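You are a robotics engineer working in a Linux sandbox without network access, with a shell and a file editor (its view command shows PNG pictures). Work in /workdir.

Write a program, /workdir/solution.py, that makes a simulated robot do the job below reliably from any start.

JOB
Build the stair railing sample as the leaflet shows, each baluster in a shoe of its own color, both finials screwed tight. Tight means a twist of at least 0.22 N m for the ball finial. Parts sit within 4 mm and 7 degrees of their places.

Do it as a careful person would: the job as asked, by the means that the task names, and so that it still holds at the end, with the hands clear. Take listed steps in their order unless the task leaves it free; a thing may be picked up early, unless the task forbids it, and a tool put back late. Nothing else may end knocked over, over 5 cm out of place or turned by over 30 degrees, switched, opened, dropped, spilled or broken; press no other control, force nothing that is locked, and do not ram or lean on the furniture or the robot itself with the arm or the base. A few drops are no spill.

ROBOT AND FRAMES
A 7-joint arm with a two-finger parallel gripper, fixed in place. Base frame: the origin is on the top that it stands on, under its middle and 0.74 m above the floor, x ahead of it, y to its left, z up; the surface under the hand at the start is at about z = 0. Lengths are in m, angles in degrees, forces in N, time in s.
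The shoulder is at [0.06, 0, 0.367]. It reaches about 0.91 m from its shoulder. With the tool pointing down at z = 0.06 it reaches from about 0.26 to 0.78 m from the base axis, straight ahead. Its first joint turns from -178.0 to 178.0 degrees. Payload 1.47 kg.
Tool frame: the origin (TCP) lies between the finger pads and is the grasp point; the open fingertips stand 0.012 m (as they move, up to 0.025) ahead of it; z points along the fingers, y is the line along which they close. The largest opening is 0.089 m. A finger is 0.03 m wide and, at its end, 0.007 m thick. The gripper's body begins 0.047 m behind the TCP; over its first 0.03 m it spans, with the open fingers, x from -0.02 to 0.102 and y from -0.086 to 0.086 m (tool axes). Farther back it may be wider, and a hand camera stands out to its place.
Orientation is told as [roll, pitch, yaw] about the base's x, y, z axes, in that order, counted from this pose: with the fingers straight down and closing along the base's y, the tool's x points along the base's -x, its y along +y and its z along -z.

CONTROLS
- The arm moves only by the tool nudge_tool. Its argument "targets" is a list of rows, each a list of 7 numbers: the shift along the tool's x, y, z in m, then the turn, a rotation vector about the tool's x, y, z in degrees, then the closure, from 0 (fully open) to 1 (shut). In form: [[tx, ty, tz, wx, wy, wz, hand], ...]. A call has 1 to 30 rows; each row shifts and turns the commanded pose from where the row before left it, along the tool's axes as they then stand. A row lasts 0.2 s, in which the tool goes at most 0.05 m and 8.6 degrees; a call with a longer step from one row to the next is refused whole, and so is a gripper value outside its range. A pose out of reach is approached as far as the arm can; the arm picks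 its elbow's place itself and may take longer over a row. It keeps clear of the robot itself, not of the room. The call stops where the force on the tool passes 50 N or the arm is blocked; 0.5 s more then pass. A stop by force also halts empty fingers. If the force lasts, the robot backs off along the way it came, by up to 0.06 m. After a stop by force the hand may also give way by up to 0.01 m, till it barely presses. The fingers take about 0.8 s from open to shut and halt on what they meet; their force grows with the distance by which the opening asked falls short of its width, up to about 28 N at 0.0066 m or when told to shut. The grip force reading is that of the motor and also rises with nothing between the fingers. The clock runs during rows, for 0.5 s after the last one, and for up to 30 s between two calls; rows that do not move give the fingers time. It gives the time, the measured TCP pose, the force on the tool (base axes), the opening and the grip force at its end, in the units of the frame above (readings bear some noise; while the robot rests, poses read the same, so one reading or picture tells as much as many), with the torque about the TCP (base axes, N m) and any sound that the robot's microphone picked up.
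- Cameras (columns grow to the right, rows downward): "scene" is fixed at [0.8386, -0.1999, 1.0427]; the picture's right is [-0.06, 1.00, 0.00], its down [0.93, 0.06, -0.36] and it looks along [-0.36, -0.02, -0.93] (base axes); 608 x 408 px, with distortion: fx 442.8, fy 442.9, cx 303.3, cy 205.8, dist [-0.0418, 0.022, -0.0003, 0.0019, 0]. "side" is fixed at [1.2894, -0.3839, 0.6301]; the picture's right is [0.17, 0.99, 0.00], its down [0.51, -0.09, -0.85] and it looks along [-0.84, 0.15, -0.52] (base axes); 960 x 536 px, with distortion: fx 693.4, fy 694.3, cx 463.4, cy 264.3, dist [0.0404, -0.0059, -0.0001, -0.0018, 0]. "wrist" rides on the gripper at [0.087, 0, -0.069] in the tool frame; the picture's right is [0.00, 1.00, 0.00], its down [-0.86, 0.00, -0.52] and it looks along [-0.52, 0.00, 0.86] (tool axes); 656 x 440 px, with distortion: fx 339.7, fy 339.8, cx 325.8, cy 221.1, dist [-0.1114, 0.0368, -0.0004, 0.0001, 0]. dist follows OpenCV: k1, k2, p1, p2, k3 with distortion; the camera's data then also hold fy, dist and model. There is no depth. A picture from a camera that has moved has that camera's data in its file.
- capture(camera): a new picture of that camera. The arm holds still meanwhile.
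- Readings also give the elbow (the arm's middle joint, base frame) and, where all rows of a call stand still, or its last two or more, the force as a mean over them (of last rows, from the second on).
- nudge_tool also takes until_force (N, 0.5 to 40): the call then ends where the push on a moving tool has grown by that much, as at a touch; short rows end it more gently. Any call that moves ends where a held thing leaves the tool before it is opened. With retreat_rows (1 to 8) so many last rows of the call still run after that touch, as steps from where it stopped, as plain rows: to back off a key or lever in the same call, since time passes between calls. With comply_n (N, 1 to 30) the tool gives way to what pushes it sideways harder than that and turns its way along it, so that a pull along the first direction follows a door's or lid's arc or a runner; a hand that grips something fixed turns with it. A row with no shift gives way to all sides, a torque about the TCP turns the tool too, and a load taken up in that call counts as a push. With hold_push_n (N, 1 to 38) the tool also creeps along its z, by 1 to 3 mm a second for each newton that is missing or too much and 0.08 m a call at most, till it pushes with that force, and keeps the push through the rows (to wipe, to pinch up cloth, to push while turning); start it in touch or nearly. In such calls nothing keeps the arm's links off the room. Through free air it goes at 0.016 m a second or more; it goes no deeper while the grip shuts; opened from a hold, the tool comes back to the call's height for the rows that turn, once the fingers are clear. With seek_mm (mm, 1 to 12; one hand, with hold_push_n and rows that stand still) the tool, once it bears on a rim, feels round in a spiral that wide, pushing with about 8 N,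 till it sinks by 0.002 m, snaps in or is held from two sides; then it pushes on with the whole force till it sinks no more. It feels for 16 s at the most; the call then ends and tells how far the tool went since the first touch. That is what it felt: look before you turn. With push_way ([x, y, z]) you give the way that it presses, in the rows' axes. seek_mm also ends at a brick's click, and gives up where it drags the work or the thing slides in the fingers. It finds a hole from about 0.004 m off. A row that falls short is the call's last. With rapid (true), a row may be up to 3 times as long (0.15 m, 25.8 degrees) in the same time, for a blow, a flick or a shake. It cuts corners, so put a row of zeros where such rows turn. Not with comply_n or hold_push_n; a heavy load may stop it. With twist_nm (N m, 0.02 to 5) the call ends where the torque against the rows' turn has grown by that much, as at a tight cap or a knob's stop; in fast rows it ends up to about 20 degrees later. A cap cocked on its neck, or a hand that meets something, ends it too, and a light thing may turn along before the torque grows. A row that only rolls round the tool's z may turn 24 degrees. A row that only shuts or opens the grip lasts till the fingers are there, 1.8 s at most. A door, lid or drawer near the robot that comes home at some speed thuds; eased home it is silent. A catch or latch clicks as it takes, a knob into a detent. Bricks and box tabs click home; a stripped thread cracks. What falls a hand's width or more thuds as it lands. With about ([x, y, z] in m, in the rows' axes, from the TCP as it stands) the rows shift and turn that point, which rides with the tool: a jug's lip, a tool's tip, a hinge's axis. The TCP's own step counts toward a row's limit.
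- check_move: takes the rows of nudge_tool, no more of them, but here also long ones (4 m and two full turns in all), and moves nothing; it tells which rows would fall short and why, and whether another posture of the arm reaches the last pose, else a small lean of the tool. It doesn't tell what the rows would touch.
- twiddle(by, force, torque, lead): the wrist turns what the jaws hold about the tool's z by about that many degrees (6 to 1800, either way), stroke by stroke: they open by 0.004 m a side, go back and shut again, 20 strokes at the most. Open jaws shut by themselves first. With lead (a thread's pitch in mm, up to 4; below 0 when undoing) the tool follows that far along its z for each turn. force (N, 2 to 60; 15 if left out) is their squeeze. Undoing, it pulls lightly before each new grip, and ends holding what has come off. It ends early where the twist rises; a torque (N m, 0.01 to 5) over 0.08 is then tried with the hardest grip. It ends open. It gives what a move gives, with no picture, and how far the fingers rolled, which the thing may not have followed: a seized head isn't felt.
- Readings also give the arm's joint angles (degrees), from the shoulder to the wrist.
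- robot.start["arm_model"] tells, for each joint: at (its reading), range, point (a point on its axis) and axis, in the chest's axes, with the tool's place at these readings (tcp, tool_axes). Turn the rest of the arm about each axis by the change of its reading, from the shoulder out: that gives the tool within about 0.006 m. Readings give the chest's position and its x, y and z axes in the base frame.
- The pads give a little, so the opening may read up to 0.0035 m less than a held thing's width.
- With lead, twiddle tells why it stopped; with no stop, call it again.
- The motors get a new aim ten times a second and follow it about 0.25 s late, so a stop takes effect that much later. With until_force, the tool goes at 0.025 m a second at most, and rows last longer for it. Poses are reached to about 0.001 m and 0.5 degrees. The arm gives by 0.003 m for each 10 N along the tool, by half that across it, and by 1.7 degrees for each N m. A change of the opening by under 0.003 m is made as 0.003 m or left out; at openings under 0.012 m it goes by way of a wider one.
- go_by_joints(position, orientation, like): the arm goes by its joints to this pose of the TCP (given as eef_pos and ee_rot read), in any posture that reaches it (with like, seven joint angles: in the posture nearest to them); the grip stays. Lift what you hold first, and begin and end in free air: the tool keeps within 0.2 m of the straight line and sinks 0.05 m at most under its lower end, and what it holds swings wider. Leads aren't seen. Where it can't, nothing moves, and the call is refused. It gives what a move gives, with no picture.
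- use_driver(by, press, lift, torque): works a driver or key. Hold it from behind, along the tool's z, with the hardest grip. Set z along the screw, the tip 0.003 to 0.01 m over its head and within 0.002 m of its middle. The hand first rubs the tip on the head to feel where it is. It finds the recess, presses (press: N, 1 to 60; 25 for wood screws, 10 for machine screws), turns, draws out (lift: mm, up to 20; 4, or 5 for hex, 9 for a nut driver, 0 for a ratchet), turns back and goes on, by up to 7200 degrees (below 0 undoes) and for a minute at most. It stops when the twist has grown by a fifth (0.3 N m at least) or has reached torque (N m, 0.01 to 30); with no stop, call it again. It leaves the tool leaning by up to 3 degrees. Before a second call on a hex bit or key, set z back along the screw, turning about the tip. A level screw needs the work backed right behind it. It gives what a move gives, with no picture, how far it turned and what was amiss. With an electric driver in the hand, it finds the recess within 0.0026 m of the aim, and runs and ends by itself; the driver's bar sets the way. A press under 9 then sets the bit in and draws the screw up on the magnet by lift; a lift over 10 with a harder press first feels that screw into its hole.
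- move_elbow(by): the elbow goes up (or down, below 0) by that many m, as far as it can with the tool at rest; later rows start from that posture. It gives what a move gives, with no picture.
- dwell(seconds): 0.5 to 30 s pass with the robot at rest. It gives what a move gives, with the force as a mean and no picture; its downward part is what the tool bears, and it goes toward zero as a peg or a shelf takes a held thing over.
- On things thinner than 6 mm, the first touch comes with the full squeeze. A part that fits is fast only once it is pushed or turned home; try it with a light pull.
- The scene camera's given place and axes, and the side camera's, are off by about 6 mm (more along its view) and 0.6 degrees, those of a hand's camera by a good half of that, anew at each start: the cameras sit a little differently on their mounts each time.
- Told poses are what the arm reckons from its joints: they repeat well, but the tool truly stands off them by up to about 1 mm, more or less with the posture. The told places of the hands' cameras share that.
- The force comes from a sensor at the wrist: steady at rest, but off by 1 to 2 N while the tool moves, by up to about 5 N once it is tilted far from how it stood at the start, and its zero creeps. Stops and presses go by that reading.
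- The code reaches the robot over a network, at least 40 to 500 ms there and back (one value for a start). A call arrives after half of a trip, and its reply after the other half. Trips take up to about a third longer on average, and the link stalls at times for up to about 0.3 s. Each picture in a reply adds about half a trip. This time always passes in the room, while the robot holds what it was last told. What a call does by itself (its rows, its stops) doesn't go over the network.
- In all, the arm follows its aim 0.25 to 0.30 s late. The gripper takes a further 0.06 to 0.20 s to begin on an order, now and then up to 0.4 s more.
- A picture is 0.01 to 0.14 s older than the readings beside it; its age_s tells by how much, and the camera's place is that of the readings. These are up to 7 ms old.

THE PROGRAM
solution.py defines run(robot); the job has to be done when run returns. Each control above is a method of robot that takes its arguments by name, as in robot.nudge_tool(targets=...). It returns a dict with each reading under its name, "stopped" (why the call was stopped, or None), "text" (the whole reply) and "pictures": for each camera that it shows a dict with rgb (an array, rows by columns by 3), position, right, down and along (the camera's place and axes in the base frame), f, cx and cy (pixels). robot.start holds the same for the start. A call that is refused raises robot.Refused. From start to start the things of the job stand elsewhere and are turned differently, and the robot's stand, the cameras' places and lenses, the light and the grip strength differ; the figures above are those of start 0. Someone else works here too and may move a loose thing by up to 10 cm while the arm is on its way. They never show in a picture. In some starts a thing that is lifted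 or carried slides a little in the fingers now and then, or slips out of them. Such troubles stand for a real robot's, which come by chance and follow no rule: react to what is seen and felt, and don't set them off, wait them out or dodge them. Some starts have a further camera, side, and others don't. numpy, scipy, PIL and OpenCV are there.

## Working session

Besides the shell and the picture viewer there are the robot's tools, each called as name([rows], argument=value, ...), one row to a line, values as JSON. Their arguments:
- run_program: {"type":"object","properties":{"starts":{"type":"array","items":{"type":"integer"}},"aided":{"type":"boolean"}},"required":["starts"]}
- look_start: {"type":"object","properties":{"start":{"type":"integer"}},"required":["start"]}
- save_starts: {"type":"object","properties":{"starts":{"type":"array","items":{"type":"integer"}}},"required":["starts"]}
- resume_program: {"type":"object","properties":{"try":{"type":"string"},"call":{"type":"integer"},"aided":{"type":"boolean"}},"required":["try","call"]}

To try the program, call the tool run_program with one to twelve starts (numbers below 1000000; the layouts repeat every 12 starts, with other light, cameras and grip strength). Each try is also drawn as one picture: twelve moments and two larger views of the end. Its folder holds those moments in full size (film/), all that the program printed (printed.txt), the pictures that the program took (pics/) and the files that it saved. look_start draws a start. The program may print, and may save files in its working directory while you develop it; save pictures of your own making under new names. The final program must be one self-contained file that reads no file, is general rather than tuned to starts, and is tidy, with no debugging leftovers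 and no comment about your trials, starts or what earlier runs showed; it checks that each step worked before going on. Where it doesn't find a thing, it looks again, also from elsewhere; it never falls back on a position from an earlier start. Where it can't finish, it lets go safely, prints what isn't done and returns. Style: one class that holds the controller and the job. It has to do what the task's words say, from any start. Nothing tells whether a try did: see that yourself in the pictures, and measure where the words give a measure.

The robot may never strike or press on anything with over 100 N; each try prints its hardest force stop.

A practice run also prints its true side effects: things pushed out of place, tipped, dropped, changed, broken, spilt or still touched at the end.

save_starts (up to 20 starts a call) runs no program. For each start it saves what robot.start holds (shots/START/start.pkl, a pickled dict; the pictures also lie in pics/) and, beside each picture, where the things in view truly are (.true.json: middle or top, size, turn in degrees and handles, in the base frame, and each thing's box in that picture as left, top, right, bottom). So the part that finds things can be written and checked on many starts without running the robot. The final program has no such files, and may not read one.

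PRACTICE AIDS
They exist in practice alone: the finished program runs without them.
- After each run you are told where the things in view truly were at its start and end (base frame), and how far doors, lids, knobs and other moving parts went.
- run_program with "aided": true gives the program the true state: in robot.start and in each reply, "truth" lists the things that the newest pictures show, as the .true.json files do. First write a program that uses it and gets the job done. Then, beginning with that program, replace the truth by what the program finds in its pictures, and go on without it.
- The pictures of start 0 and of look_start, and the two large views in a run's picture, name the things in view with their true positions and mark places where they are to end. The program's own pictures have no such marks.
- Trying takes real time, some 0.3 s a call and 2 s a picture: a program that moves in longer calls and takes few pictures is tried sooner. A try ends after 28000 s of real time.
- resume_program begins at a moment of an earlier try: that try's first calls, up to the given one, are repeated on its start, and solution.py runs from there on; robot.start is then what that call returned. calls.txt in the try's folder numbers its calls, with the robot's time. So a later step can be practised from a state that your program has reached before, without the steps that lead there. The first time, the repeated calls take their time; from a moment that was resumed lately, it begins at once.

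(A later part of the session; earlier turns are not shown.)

```bash
cd /workdir/dev; ls -la . parts; cat parts/00_head.py parts/10_geom.py parts/20_kin.py parts/30_shapes.py
```

```text
.:
total 300
drwxr-xr-x 5 agent agent  4096 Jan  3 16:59 .
drwxr-xr-x 8 agent agent  4096 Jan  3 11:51 ..
drwxr-xr-x 2 agent agent  4096 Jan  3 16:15 __pycache__
-rwxr-xr-x 1 agent agent    53 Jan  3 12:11 build.sh
-rw-r--r-- 1 agent agent  2275 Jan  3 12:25 common.py
-rw-r--r-- 1 agent agent   414 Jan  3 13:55 d1.py
-rw-r--r-- 1 agent agent   727 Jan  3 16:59 d2.py
-rw-r--r-- 1 agent agent  3993 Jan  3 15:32 dbg.py
-rw-r--r-- 1 agent agent   788 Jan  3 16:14 ed.py
-rw-r--r-- 1 agent agent  3573 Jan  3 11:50 explib.py
-rw-r--r-- 1 agent agent   663 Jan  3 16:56 h1.py
-rw-r--r-- 1 agent agent   687 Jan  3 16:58 h2.py
-rw-r--r-- 1 agent agent  1737 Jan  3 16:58 h3.py
-rw-r--r-- 1 agent agent   533 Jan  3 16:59 h4.py
-rw-r--r-- 1 agent agent  1050 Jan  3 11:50 kin0.py
-rw-r--r-- 1 agent agent  1489 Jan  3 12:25 lay.py
-rwxr-xr-x 1 agent agent   265 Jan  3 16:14 lg.sh
-rw-r--r-- 1 agent agent  1164 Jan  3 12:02 m1.py
-rw-r--r-- 1 agent agent  6064 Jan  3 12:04 m2.py
-rw-r--r-- 1 agent agent   666 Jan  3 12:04 m3.py
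-rw-r--r-- 1 agent agent   969 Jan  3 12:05 m4.py
-rw-r--r-- 1 agent agent  1057 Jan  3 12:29 p1.py
-rw-r--r-- 1 agent agent   970 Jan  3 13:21 p2.py
-rw-r--r-- 1 agent agent  1199 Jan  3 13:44 p3.py
-rw-r--r-- 1 agent agent   837 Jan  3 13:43 p4.py
drwxr-xr-x 2 agent agent  4096 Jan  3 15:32 parts
drwxr-xr-x 2 agent agent  4096 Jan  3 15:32 parts_old
-rw-r--r-- 1 agent agent   915 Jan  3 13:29 show.py
-rw-r--r-- 1 agent agent 83535 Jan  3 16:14 sol.py
-rw-r--r-- 1 agent agent  3358 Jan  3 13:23 state_a.pkl
-rw-r--r-- 1 agent agent  3551 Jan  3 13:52 state_b.pkl
-rw-r--r-- 1 agent agent  3551 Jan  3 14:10 state_c.pkl
-rw-r--r-- 1 agent agent  3390 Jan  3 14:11 state_d.pkl
-rw-r--r-- 1 agent agent  3551 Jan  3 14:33 state_e.pkl
-rw-r--r-- 1 agent agent  3585 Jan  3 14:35 state_f.pkl
-rw-r--r-- 1 agent agent  3424 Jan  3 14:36 state_g.pkl
-rw-r--r-- 1 agent agent  1053 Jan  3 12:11 t1.py
-rw-r--r-- 1 agent agent  1077 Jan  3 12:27 t2.py
-rw-r--r-- 1 agent agent   782 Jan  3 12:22 t3.py
-rw-r--r-- 1 agent agent  1573 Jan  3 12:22 t4.py
-rw-r--r-- 1 agent agent   614 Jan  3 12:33 t5.py
-rw-r--r-- 1 agent agent   442 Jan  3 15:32 t6.py
-rw-r--r-- 1 agent agent  1033 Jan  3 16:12 t7.py
-rw-r--r-- 1 agent agent  1362 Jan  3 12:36 v1.py
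-rw-r--r-- 1 agent agent   972 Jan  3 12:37 v2.py
-rw-r--r-- 1 agent agent   614 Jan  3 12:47 v3.py
-rw-r--r-- 1 agent agent   552 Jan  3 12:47 v4.py
-rw-r--r-- 1 agent agent  2314 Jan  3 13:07 v5.py
-rw-r--r-- 1 agent agent  2283 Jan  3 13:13 v6.py
-rw-r--r-- 1 agent agent  1065 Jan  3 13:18 v7.py
-rw-r--r-- 1 agent agent  1347 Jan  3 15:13 v8.py
-rw-r--r-- 1 agent agent  1138 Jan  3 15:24 v9.py
-rw-r--r-- 1 agent agent  3178 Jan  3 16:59 w.py
-rw-r--r-- 1 agent agent   893 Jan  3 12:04 x2.pkl

parts:
total 108
drwxr-xr-x 2 agent agent  4096 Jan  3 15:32 .
drwxr-xr-x 5 agent agent  4096 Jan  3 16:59 ..
-rw-r--r-- 1 agent agent   492 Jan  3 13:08 00_head.py
-rw-r--r-- 1 agent agent  2159 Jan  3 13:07 10_geom.py
-rw-r--r-- 1 agent agent  3849 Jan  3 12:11 20_kin.py
-rw-r--r-- 1 agent agent  7982 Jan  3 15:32 30_shapes.py
-rw-r--r-- 1 agent agent  7585 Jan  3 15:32 40_plan.py
-rw-r--r-- 1 agent agent 24156 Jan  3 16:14 50_vision.py
-rw-r--r-- 1 agent agent 10542 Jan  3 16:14 60_control.py
-rw-r--r-- 1 agent agent  6167 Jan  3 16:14 65_find.py
-rw-r--r-- 1 agent agent 14585 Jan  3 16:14 70_handle.py
-rw-r--r-- 1 agent agent  5966 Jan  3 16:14 80_job.py
-rw-r--r-- 1 agent agent    52 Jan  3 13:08 99_run.py
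"""Builds the stair railing sample: shoes, balusters, handrail and finials, in the leaflet's order.

Everything is found by fitting the parts' known shapes to camera pictures. The arm's postures and
ways are planned against a box model of what was found, and every step is checked by sight or touch.
"""
from types import SimpleNamespace

import cv2
import numpy as np
from numpy.linalg import inv, norm
from scipy.sparse.csgraph import dijkstra
from scipy.spatial.transform import Rotation


# ---------------------------------------------------------------- poses

EX, EY, EZ = np.eye(3)


def pose(rotation=None, position=(0, 0, 0)):
    """4 x 4 pose, or a stack of them."""
    rotation = np.eye(3) if rotation is None else np.asarray(rotation)
    position = np.asarray(position, float)
    out = np.zeros(np.broadcast_shapes(rotation.shape[:-2], position.shape[:-1]) + (4, 4))
    out[..., :3, :3], out[..., :3, 3], out[..., 3, 3] = rotation, position, 1
    return out


def spin(axis, angle):
    """Rotation matrices about axis 0, 1 or 2 (radians)."""
    angle = np.asarray(angle, float)
    out = np.zeros(angle.shape + (3, 3))
    i, j = (axis + 1) % 3, (axis + 2) % 3
    out[..., axis, axis] = 1
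    out[..., i, i] = out[..., j, j] = np.cos(angle)
    out[..., j, i] = np.sin(angle)
    out[..., i, j] = -np.sin(angle)
    return out


def shift(x=0.0, y=0.0, z=0.0):
    return pose(None, np.stack(np.broadcast_arrays(x, y, z), -1))


def turn(axis, degrees):
    return pose(spin(axis, np.radians(degrees)))


def twist(vector):
    """Pose from a shift and a rotation vector."""
    return pose(Rotation.from_rotvec(vector[3:]).as_matrix(), vector[:3])


def untwist(frame):
    return np.r_[frame[:3, 3], Rotation.from_matrix(frame[:3, :3]).as_rotvec()]


def carry(frames, points):
    """Points given in each frame, expressed in the frames' parent."""
    return points @ np.swapaxes(frames[..., :3, :3], -1, -2) + frames[..., None, :3, 3]


def blend(a, b, share):
    return pose(a[:3, :3] @ Rotation.from_rotvec(untwist(inv(a) @ b)[3:] * share).as_matrix(),
                a[:3, 3] + share * (b[:3, 3] - a[:3, 3]))


def gap(a, b):
    """Distance (m) and angle (degrees) between two poses."""
    step = untwist(inv(a) @ b)
    return norm(step[:3]), np.degrees(norm(step[3:]))


def heading(frame, axis=0):
    return np.degrees(np.arctan2(frame[1, axis], frame[0, axis]))


def dot(a, b):
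    return np.einsum("...i,...i", a, b)


def unit(vectors):
    return vectors / np.sqrt(dot(vectors, vectors) + 1e-30)[..., None]


def grid(*axes):
    return np.stack(np.meshgrid(*axes, indexing="ij"), -1).reshape(-1, len(axes))


# ---------------------------------------------------------------- the arm

DOWN = turn(1, 180)
SHOULDER = np.array([0.06, 0.0, 0.367])
UPPER_ARM = np.array([0.0525, 0.0, 0.293])
FOREARM = np.array([-0.0775, 0.0, 0.3425])
WRIST_TO_TCP = np.array([-0.076, 0.0, 0.2468])
JOINT_RANGE = np.radians([[-175, 175], [-116, 118], [-175, 175], [-3, 181],
                          [-175, 175], [-95, 178], [-175, 175]])


def forward(joints):
    """Tool poses and the frames of the seven links for a stack of postures."""
    rotation, origin, links = np.eye(3), SHOULDER, []
    for i, offset in enumerate((0, 0, 0, UPPER_ARM, FOREARM, 0, WRIST_TO_TCP)):
        if np.ndim(offset):
            origin = origin + rotation @ offset
        rotation = rotation @ spin(1 if i % 2 else 2, joints[..., i])
        links.append(pose(rotation, origin))
    return links[-1] @ turn(2, 180), links


def jacobian(links):
    """Tool velocity per joint rate; turns count with a lever of 0.3 m."""
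    tcp = links[-1][..., :3, 3]
    columns = []
    for i, link in enumerate(links):
        axis = link[..., :3, 1 if i % 2 else 2]
        columns.append(np.concatenate([np.cross(axis, tcp - link[..., :3, 3]), 0.3 * axis], -1))
    return np.stack(columns, -1)


def postures(tools, step=6.0):
    """All postures that reach each tool pose, sampled over the last joint: (pose index, joints)."""
    q7 = np.radians(np.arange(-168, 169, step))
    index = np.repeat(np.arange(len(tools)), 2 * len(q7))
    side = np.tile(np.repeat([1.0, -1.0], len(q7)), len(tools))
    q7 = np.tile(q7, 2 * len(tools))
    r6 = tools[index, :3, :3] @ spin(2, -q7 - np.pi)
    span = tools[index, :3, 3] - r6 @ WRIST_TO_TCP - SHOULDER
    upper, fore = norm(UPPER_ARM), norm(FOREARM)
    bend = ((span ** 2).sum(1) - upper ** 2 - fore ** 2) / (2 * upper * fore)
    q4 = np.arccos(np.clip(bend, -1, 1)) + np.arcsin(UPPER_ARM[0] / upper) - np.arcsin(FOREARM[0] / fore)
    seen = spin(1, -q4) @ UPPER_ARM + FOREARM
    y6 = r6[:, :, 1]
    flat = span - (span * y6).sum(1, keepdims=True) * y6
    cos = seen[:, 2] / np.maximum(norm(flat, axis=1), 1e-9)
    sin = side * np.sqrt(np.clip(1 - cos ** 2, 0, 1))
    z4 = cos[:, None] * unit(flat) + sin[:, None] * np.cross(y6, unit(flat))
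    x4 = (span - seen[:, 2:] * z4) / seen[:, :1]
    r4 = np.stack([x4, np.cross(z4, x4), z4], -1)
    r3, r56 = r4 @ spin(1, -q4), np.swapaxes(r4, 1, 2) @ r6
    joints = np.stack([np.arctan2(r3[:, 1, 2], r3[:, 0, 2]), np.arccos(np.clip(r3[:, 2, 2], -1, 1)),
                       np.arctan2(r3[:, 2, 1], -r3[:, 2, 0]), q4, np.arctan2(-r56[:, 0, 1], r56[:, 1, 1]),
                       np.arctan2(-r56[:, 2, 0], r56[:, 2, 2]), q7], 1)
    real = (np.abs(bend) < 1) & (np.abs(cos) < 1)
    joints, index = joints[real], index[real]
    mirrored = joints * [1, -1, 1, 1, 1, 1, 1]
    mirrored[:, [0, 2]] -= np.pi * np.sign(mirrored[:, [0, 2]])
    joints, index = np.vstack([joints, mirrored]), np.tile(index, 2)
    inside = joint_margin(joints) > np.radians(6)
    return index[inside], joints[inside]


def joint_margin(joints):
    return np.minimum(joints - JOINT_RANGE[:, 0], JOINT_RANGE[:, 1] - joints).min(-1)


def follow(joints, tools, rounds=5):
    """The least joint change that brings each posture to its tool pose, and whether it gets there."""
    for _ in range(rounds):
        now, links = forward(joints)
        lean = 0.5 * np.cross(now[:, :3, :3], tools[:, :3, :3], axis=1).sum(2)
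        error = np.concatenate([tools[:, :3, 3] - now[:, :3, 3], 0.3 * lean], 1)
        rates = jacobian(links)
        back = np.swapaxes(rates, 1, 2)
        change = (back @ np.linalg.solve(rates @ back + 1e-5 * np.eye(6), error[..., None]))[..., 0]
        joints = joints + change / np.maximum(1, np.abs(change).max(1, keepdims=True) / 0.25)
    return joints, norm(error, axis=1) < 1e-3


# ---------------------------------------------------------------- the things and the room

COLORS = ("black", "gold", "silver", "copper")
POCKETS = (-0.084, -0.028, 0.028, 0.084)
POST_X, POST_TOP, STUD_TOP = 0.142, 0.156, 0.195
TREAD_TOP, POCKET_FLOOR, HOLE_FLOOR = 0.030, 0.027, 0.010
SHOE_WIDTH, SHOE_HEIGHT = 0.030, 0.020
BAR_WIDTH, BAR_HALF = 0.012, 0.078
RAIL_WIDTH, RAIL_HEIGHT = 0.048, 0.028
BALL_RADIUS, BALL_CENTRE = 0.018, 0.029
TABLE_HALF = np.array([0.6, 0.35])

SHOES, BARS = [f"{color} shoe" for color in COLORS], [f"{color} bar" for color in COLORS]
FINIALS = ["first finial", "second finial"]

# The parts in the leaflet's order, with their places in the frame of the tread.
PLACES = {**{shoe: shift(x, 0, POCKET_FLOOR) for shoe, x in zip(SHOES, POCKETS)},
          **{bar: shift(x, 0, HOLE_FLOOR + BAR_HALF) for bar, x in zip(BARS, POCKETS)},
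          "rail": shift(z=POST_TOP),
          **{finial: shift(x, 0, POST_TOP + RAIL_HEIGHT) for finial, x in zip(FINIALS, (-POST_X, POST_X))}}

# Rounded boxes in each thing's frame: middle, half sizes, radius of the edges.
SOLIDS = {
    "tread": [[0, 0, 0.015, 0.175, 0.055, 0.015, 0.004]] + [
        [x, 0, *rest] for x in (-POST_X, POST_X) for rest in (
            (0.045, 0.024, 0.024, 0.015, 0), (0.093, 0.020, 0.020, 0.063, 0),
            (0.170, 0.004, 0.004, 0.025, 0.004))],
    "shoe": [[0, 0, 0.00625, 0.015, 0.015, 0.00625, 0], [0, 0, 0.01, 0.0105, 0.0105, 0.01, 0]],
    "twisted": [[0, 0, 0, 0.006, 0.006, BAR_HALF, 0], [0, 0, 0, 0.0085, 0.0085, 0.042, 0.008]],
    "knuckle": [[0, 0, 0, 0.006, 0.006, BAR_HALF, 0], [0, 0, 0, 0.0115, 0.0115, 0.021, 0.006]],
    "rail": [[0, 0, 0.014, 0.170, 0.024, 0.014, 0.005]],
    "finial": [[0, 0, BALL_CENTRE] + [BALL_RADIUS] * 4, [0, 0, 0.006, 0.017, 0.017, 0.006, 0.006]],
    "rest": [[0, y, 0.006, 0.1, 0.007, 0.006, 0] for y in (-0.055, 0.055)] + [
        [x, 0, 0.002, 0.006, 0.055, 0.002, 0] for x in (-0.05, 0.05)],
    "leaflet": [[0, 0, 0.045, 0.215, 0.1, 0.045, 0], [0, 0.017, 0.135, 0.215, 0.08, 0.045, 0],
                [0, 0.035, 0.225, 0.215, 0.06, 0.045, 0]],
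    "finger": [[0, 0.0035, -0.02, 0.0155, 0.0035, 0.02, 0]],
    "table": [[0, 0, -0.5, 3, 3, 0.5, 0], [0, 0.85, 0.5, 3, 0.5, 2, 0],
              [1.12, 0, 0, 0.5, 1, 0.11, 0], [1.15, 0.25, 0, 0.5, 0.15, 0.3, 0]],
    "stand": [[0, 0.04, 0.087, 0.14, 0.18, 0.014, 0], [0, 0.04, 0.03, 0.11, 0.11, 0.16, 0.11],
              [0.06, 0, 0.2, 0.066, 0.066, 0.16, 0.06], [-0.1, 0.18, 0.5, 0.04, 0.04, 0.45, 0.04]],
}
SOLIDS = {kind: np.array(boxes, float) for kind, boxes in SOLIDS.items()}

# The turns under which a thing looks the same.
QUARTERS = turn(2, [0, 90, 180, 270])
SYMMETRIES = {"shoe": QUARTERS, "rail": turn(2, [0, 180]), "finial": turn(2, np.arange(0, 360, 15)),
              "twisted": np.concatenate([QUARTERS, turn(0, 180) @ QUARTERS])}
SYMMETRIES["knuckle"], SYMMETRIES["rest"] = SYMMETRIES["twisted"], SYMMETRIES["rail"]

# Spheres that cover the arm: link, middle, radius.
ARM = np.array([
    (1, 0, 0.06, 0, 0.062), (1, 0, 0.1, 0, 0.055), (1, 0, 0.095, 0.07, 0.05), (1, 0, 0.06, 0.125, 0.055),
    (1, 0, 0, 0.19, 0.055), (2, 0.02, 0, 0.25, 0.056), (2, 0.0525, 0.03, 0.293, 0.056),
    (3, 0, -0.02, 0, 0.058), (3, 0, -0.08, 0, 0.052), (3, -0.04, -0.075, 0.05, 0.045),
    (3, -0.075, -0.045, 0.075, 0.05), (3, -0.0775, 0, 0.085, 0.05), (3, -0.0775, 0, 0.145, 0.048),
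    (4, 0, 0, -0.145, 0.047), (4, 0, -0.025, -0.1, 0.044), (4, 0, -0.047, -0.05, 0.038),
    (4, 0, -0.042, 0, 0.046), (5, 0, 0.025, 0, 0.048), (5, -0.04, 0.025, 0, 0.048),
    (5, -0.076, 0.02, -0.01, 0.048), (5, -0.076, 0, 0, 0.046), (5, -0.076, 0, 0.045, 0.046)])
FULL_OPENING = 0.0887


def kind_of(name):
    """Things are named like "gold shoe", "gold bar", "first finial" or "rail"."""
    *color, kind = name.split()
    if kind == "bar":
        return "twisted" if color[0] in ("black", "silver") else "knuckle"
    return kind


def variants(name, frames):
    """All frames in which a thing stands just as in one of these."""
    return (frames[..., None, :, :] @ SYMMETRIES[kind_of(name)]).reshape(-1, 4, 4)


def fingertip(opening):
    """How far the fingertips stand ahead of the TCP."""
    return np.sqrt(0.055 ** 2 - (opening / 2 - 0.0089) ** 2) - 0.030


def hand_spheres(opening):
    """Spheres (x, y, z, radius) that cover the gripper and its camera, in the tool's frame."""
    pad = [(x, 0.0035, z, 0.0035) for x in np.linspace(-0.012, 0.012, 4) for z in -np.arange(0.0035, 0.04, 0.008)]
    corners = [(x, y, 0, 0) for x in (-0.0155, 0.0155) for y in (0, 0.007)]
    back = [(x, 0.008, z, 0.005) for x in (-0.005, 0.005) for z in (-0.012, -0.022, -0.032)]
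    link = [(0, 0.011, -0.046, 0.012), (0, 0.023, -0.056, 0.013), (0, 0.034, -0.068, 0.014)]
    finger = np.array(pad + corners + back + link) + [0, opening / 2, fingertip(opening), 0]
    body = [(0, y, -0.069, 0.022) for y in (-0.03, 0, 0.03)] + [
        (0, -0.018, -0.103, 0.036), (0, 0.018, -0.103, 0.036), (0, 0, -0.135, 0.044), (0, 0, -0.168, 0.052),
        (-0.037, 0, -0.1, 0.023), (0.06, 0, -0.105, 0.02), (0.091, -0.008, -0.083, 0.026),
        (0.091, 0.008, -0.083, 0.026)]
    return np.vstack([finger, finger * [1, -1, 1, 1], body])


def thing_spheres(kind, frame):
    """Spheres that fill a thing which stands at this frame."""
    spheres = []
    for box in SOLIDS[kind]:
        radius = box[3:6].min()
        middles = grid(*[np.linspace(radius - h, h - radius, int(np.ceil(h / radius - 0.05))) for h in box[3:6]])
        spheres.append(np.c_[carry(frame, middles + box[:3]), np.full(len(middles), radius)])
    return np.vstack(spheres)


def solids_of(things):
    """The boxes of these things: frames, half sizes without the rounding, radii."""
    frames = np.concatenate([frame @ pose(None, SOLIDS[kind_of(name)][:, :3]) for name, frame in things.items()])
    boxes = np.vstack([SOLIDS[kind_of(name)] for name in things])
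    return frames, boxes[:, 3:6] - boxes[:, 6:], boxes[:, 6]


def box_distance(points, frame, half, radius):
    outside = np.abs((points - frame[:3, 3]) @ frame[:3, :3]) - half
    x, y, z = outside[..., 0], outside[..., 1], outside[..., 2]
    inside = np.minimum(np.maximum(np.maximum(x, y), z), 0)
    return np.sqrt(np.maximum(x, 0) ** 2 + np.maximum(y, 0) ** 2 + np.maximum(z, 0) ** 2) + inside - radius


def clearance(frames, spheres, solids, limit=0.05):
    """Least distance, up to a limit, between the solids and the spheres carried by each frame."""
    flat = frames.reshape(-1, 4, 4)
    middle = (spheres[:, :3].min(0) + spheres[:, :3].max(0)) / 2
    extent = (norm(spheres[:, :3] - middle, axis=1) + spheres[:, 3]).max()
    middles, points = carry(flat, middle[None])[:, 0], carry(flat, spheres[:, :3])
    least = np.full(len(flat), limit)
    for box in zip(*solids):
        near = (box_distance(middles, *box) - extent < least) & (least > -0.01)
        if near.any():
            least[near] = np.minimum(least[near], (box_distance(points[near], *box) - spheres[:, 3]).min(1))
    return least.reshape(frames.shape[:-2])


def arm_clearance(links, things, load):
    """Least distance of the arm from the things, and of the hand and its load from the arm."""
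    room = {name: frame for name, frame in things.items() if name != "stand"}
    pole = [part[-1:] for part in solids_of({"stand": things["stand"]})]
    least = np.inf
    for link in range(1, 6):
        spheres = ARM[ARM[:, 0] == link, 1:]
        for solids in (solids_of(room), pole) if link < 3 else (solids_of(things),):
            least = np.minimum(least, clearance(links[link], spheres, solids))
    big = load[(load[:, 3] > 0.0055) | (load[:, 3] == 0)]
    hand = carry(links[6] @ turn(2, 180), big[:, :3])
    for link, x, y, z, radius in ARM[ARM[:, 0] < 5]:
        middle = carry(links[int(link)], np.array([[x, y, z]]))
        least = np.minimum(least, (norm(hand - middle, axis=-1) - big[:, 3]).min(-1) - radius + 0.012 * (link == 4))
    return least
```

```bash
cd /workdir/dev; cat parts/40_plan.py
```

```text
# ---------------------------------------------------------------- grips and ways

def shoe_grips():
    """Grips on two of a shoe's straight sides; the more of a side the pads cover, the better."""
    pitch, depth, across = grid(np.arange(-176, 181, 8), np.arange(-0.006, 0.0121, 0.001), [-0.008, 0, 0.008]).T
    grips = shift(z=0.00625) @ DOWN @ turn(1, pitch) @ shift(across, 0, depth - fingertip(SHOE_WIDTH))
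    side = carry(inv(grips), grid(np.linspace(-0.014, 0.014, 15), [0], np.linspace(0.0005, 0.012, 12)))
    covered = ((np.abs(side[..., 0]) < 0.0155) & (side[..., 2] < fingertip(SHOE_WIDTH))).mean(1)
    good = covered > 0.2
    return grips[good], 4 * (1 - covered[good]), pitch[good]


def bar_grips():
    """Grips on a baluster's plain upper end, from which the hand camera can sight along the bar."""
    pitch, along, depth = grid(np.arange(-40, 41, 5), [0.052, 0.058, 0.064], np.arange(-0.004, 0.0141, 0.002)).T
    grips = shift(z=along) @ turn(1, -90) @ turn(1, -pitch) @ shift(z=depth - fingertip(BAR_WIDTH))
    cost = np.abs(pitch - 20) / 8 + 3 * (pitch < 15) + 100 * np.abs(along - 0.058) + 150 * (0.014 - depth)
    return grips, cost, pitch


def rail_grips():
    pitch, along = grid(np.arange(-40, 41, 10), [0, -0.015, 0.015, -0.03, 0.03]).T
    lowest = 0.005 + 0.0155 * np.abs(np.sin(np.radians(pitch)))
    grips = shift(along, 0, lowest) @ DOWN @ turn(1, pitch) @ shift(z=-fingertip(RAIL_WIDTH))
    return grips, np.abs(pitch) / 20 + 60 * np.abs(along), pitch + along


def finial_grips(pitches):
    pitch, depth = grid(pitches, np.arange(0.006, 0.0231, 0.002)).T
    grips = shift(z=BALL_CENTRE - 0.004 * (pitch != 0)) @ DOWN @ turn(1, pitch) @ shift(z=depth - fingertip(0.036))
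    return grips, 150 * (0.023 - depth) + (pitch > 0), pitch


def rest_grips():
    pitch, along, side = grid(np.arange(-45, 46, 15), np.arange(-0.104, 0.105, 0.013), [-0.055, 0.055]).T
    lowest = np.where(np.abs(np.abs(along) - 0.05) < 0.02, 0.006, 0.003) + 0.0155 * np.abs(np.sin(np.radians(pitch)))
    grips = shift(along, side, lowest) @ DOWN @ turn(1, pitch) @ shift(z=-fingertip(0.014))
    return grips, 500 * lowest + 30 * np.abs(along), np.arange(len(grips))


def top_presses(kind, alongs, across, height):
    """Tool poses with the parted fingertips just above a thing's top, lined up with its length."""
    pitch, along, side = grid(np.arange(-45, 46, 15), alongs, across).T
    lowest = height + 0.003 + 0.0155 * np.abs(np.sin(np.radians(pitch)))
    grips = (shift(along, side, lowest) @ turn(2, 90) @ DOWN @ turn(1, pitch)
             @ shift(z=-fingertip(WIDTH[kind] + PLAY)))
    return grips, np.abs(pitch) / 20 + 40 * np.abs(along), np.arange(len(grips))


# For each kind: its width between the fingers, and how far above its place it is lined up.
WIDTH = {"shoe": SHOE_WIDTH, "twisted": BAR_WIDTH, "knuckle": BAR_WIDTH, "rail": RAIL_WIDTH, "finial": 0.036,
         "rest": 0.014, "tread": 0.05}
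RISE = {"shoe": 0.015, "twisted": 0.05, "knuckle": 0.05, "rail": 0.05, "finial": 0.025}
PLAY = 0.016
# The grips for putting a part in its place, for only moving it, and for sliding a thing on the table.
GRIPS = {"shoe": shoe_grips(), "twisted": bar_grips(), "knuckle": bar_grips(), "rail": rail_grips(),
         "finial": finial_grips([0])}
MOVING_GRIPS = {**GRIPS, "finial": finial_grips(np.arange(-120, 121, 5))}
SLIDING_GRIPS = {"rest": rest_grips(), "rail": top_presses("rail", [0, -0.03, 0.03], [0], RAIL_HEIGHT)}


def backed_off(tools, distances):
    """For each tool pose, the poses that lie these distances behind it."""
    return tools[..., None, :, :] @ shift(z=-np.asarray(distances))


def empty_path(tools):
    """The open hand's way out from a grip."""
    return backed_off(tools, [0, 0.025, 0.05, 0.075])


def loaded_path(tools, rise):
    """The hand's way out from a grip with the thing: up, then back."""
    return np.concatenate([tools[..., None, :, :], backed_off(shift(z=rise) @ tools, [0, 0.03, 0.06])], -3)


def ways(paths, things, load, keep=30):
    """Postures in which the arm runs freely along each path of tool poses.

    Returns the path's index, the posture at the path's end, and a cost for cramped postures.
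    """
    index, joints = postures(paths[:, 0])
    cost = np.zeros(len(index))
    for step in range(paths.shape[1]):
        if not len(index):
            break
        joints, there = follow(joints, paths[index, step], 4 if step else 1)
        links = forward(joints)[1]
        room, margin = arm_clearance(links, things, load), np.degrees(joint_margin(joints))
        agility = np.linalg.svd(jacobian(links), compute_uv=False)[:, -1]
        cost = np.maximum(cost, 100 * np.maximum(0.04 - room, 0) + np.maximum(25 - margin, 0) / 8
                          + 0.15 / np.maximum(agility, 1e-3))
        good = np.flatnonzero(there & (room > 0.008) & (margin > 5) & (agility > 0.02))
        if not step:
            good = good[np.lexsort((cost[good], index[good]))]
            good = good[np.arange(len(good)) - np.searchsorted(index[good], index[good]) < keep]
        index, joints, cost = index[good], joints[good], cost[good]
    return index, joints, cost


def travel(a, b):
    """Cost of going between postures."""
    return norm((a - b) * [1, 1, 0.8, 0.8, 0.5, 0.5, 0.3], axis=-1)


def route(start, goal, room, rng):
    """Postures between which straight joint moves keep clear; room(postures) gives the clearance."""
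    ends = np.array([start, goal])
    spare = np.minimum(room(ends) - 0.002, 0.7 * room(ends))

    def clear(joints):
        return room(joints) > np.minimum(0.025, (spare + 0.06 * travel(joints[:, None], ends)).min(1))

    def passable(a, b):
        line = np.linspace(a, b, 2 + int(np.abs(a - b).max() / 0.012))
        return clear(line[::8]).all() and clear(line).all()

    if passable(start, goal):
        return [goal]
    nodes, lifted, blocked, passed = [ends], ends, {(0, 1), (1, 0)}, set()
    for _ in range(5):
        lifted = follow(lifted, shift(z=0.05) @ forward(lifted)[0])[0]
        nodes.append(lifted[clear(lifted) & (joint_margin(lifted) > 0.05)])
    for spread in (0.2, 0.4, 0.7, 1.0, 1.4):
        guesses = start + rng.random((400, 1)) * (goal - start) + spread * rng.normal(size=(400, 7))
        guesses = guesses[joint_margin(guesses) > 0.1]
        nodes.append(guesses[room(guesses) > 0.03][:80])
        points = np.vstack(nodes)
        lengths = travel(points[:, None], points) + 0.25 + 0.5 * forward(points)[0][:, 2, 3]
        lengths[tuple(np.array(list(blocked)).T)] = np.inf
        for _ in range(250):
            before = dijkstra(lengths, indices=0, return_predecessors=True)[1]
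            hops = [(before[1], 1)]
            while hops[0][0] > 0:
                hops.insert(0, (before[hops[0][0]], hops[0][0]))
            if hops[0][0] < 0:
                break
            for a, b in hops:
                if (a, b) not in passed and not passable(points[a], points[b]):
                    blocked |= {(a, b), (b, a)}
                    lengths[a, b] = lengths[b, a] = np.inf
                    break
                passed.add((a, b))
            else:
                return [points[b] for _, b in hops]
    return None


def near_chord(start, goal):
    """Whether the tool stays near the straight line in a straight joint move."""
    track = forward(np.linspace(start, goal, 13))[0][:, :3, 3]
    bulge = norm(track - np.linspace(track[0], track[-1], 13), axis=1).max()
    return bulge < 0.1 and track[:, 2].min() > track[[0, -1], 2].min() - 0.025 and np.abs(goal - start).max() < 2
```

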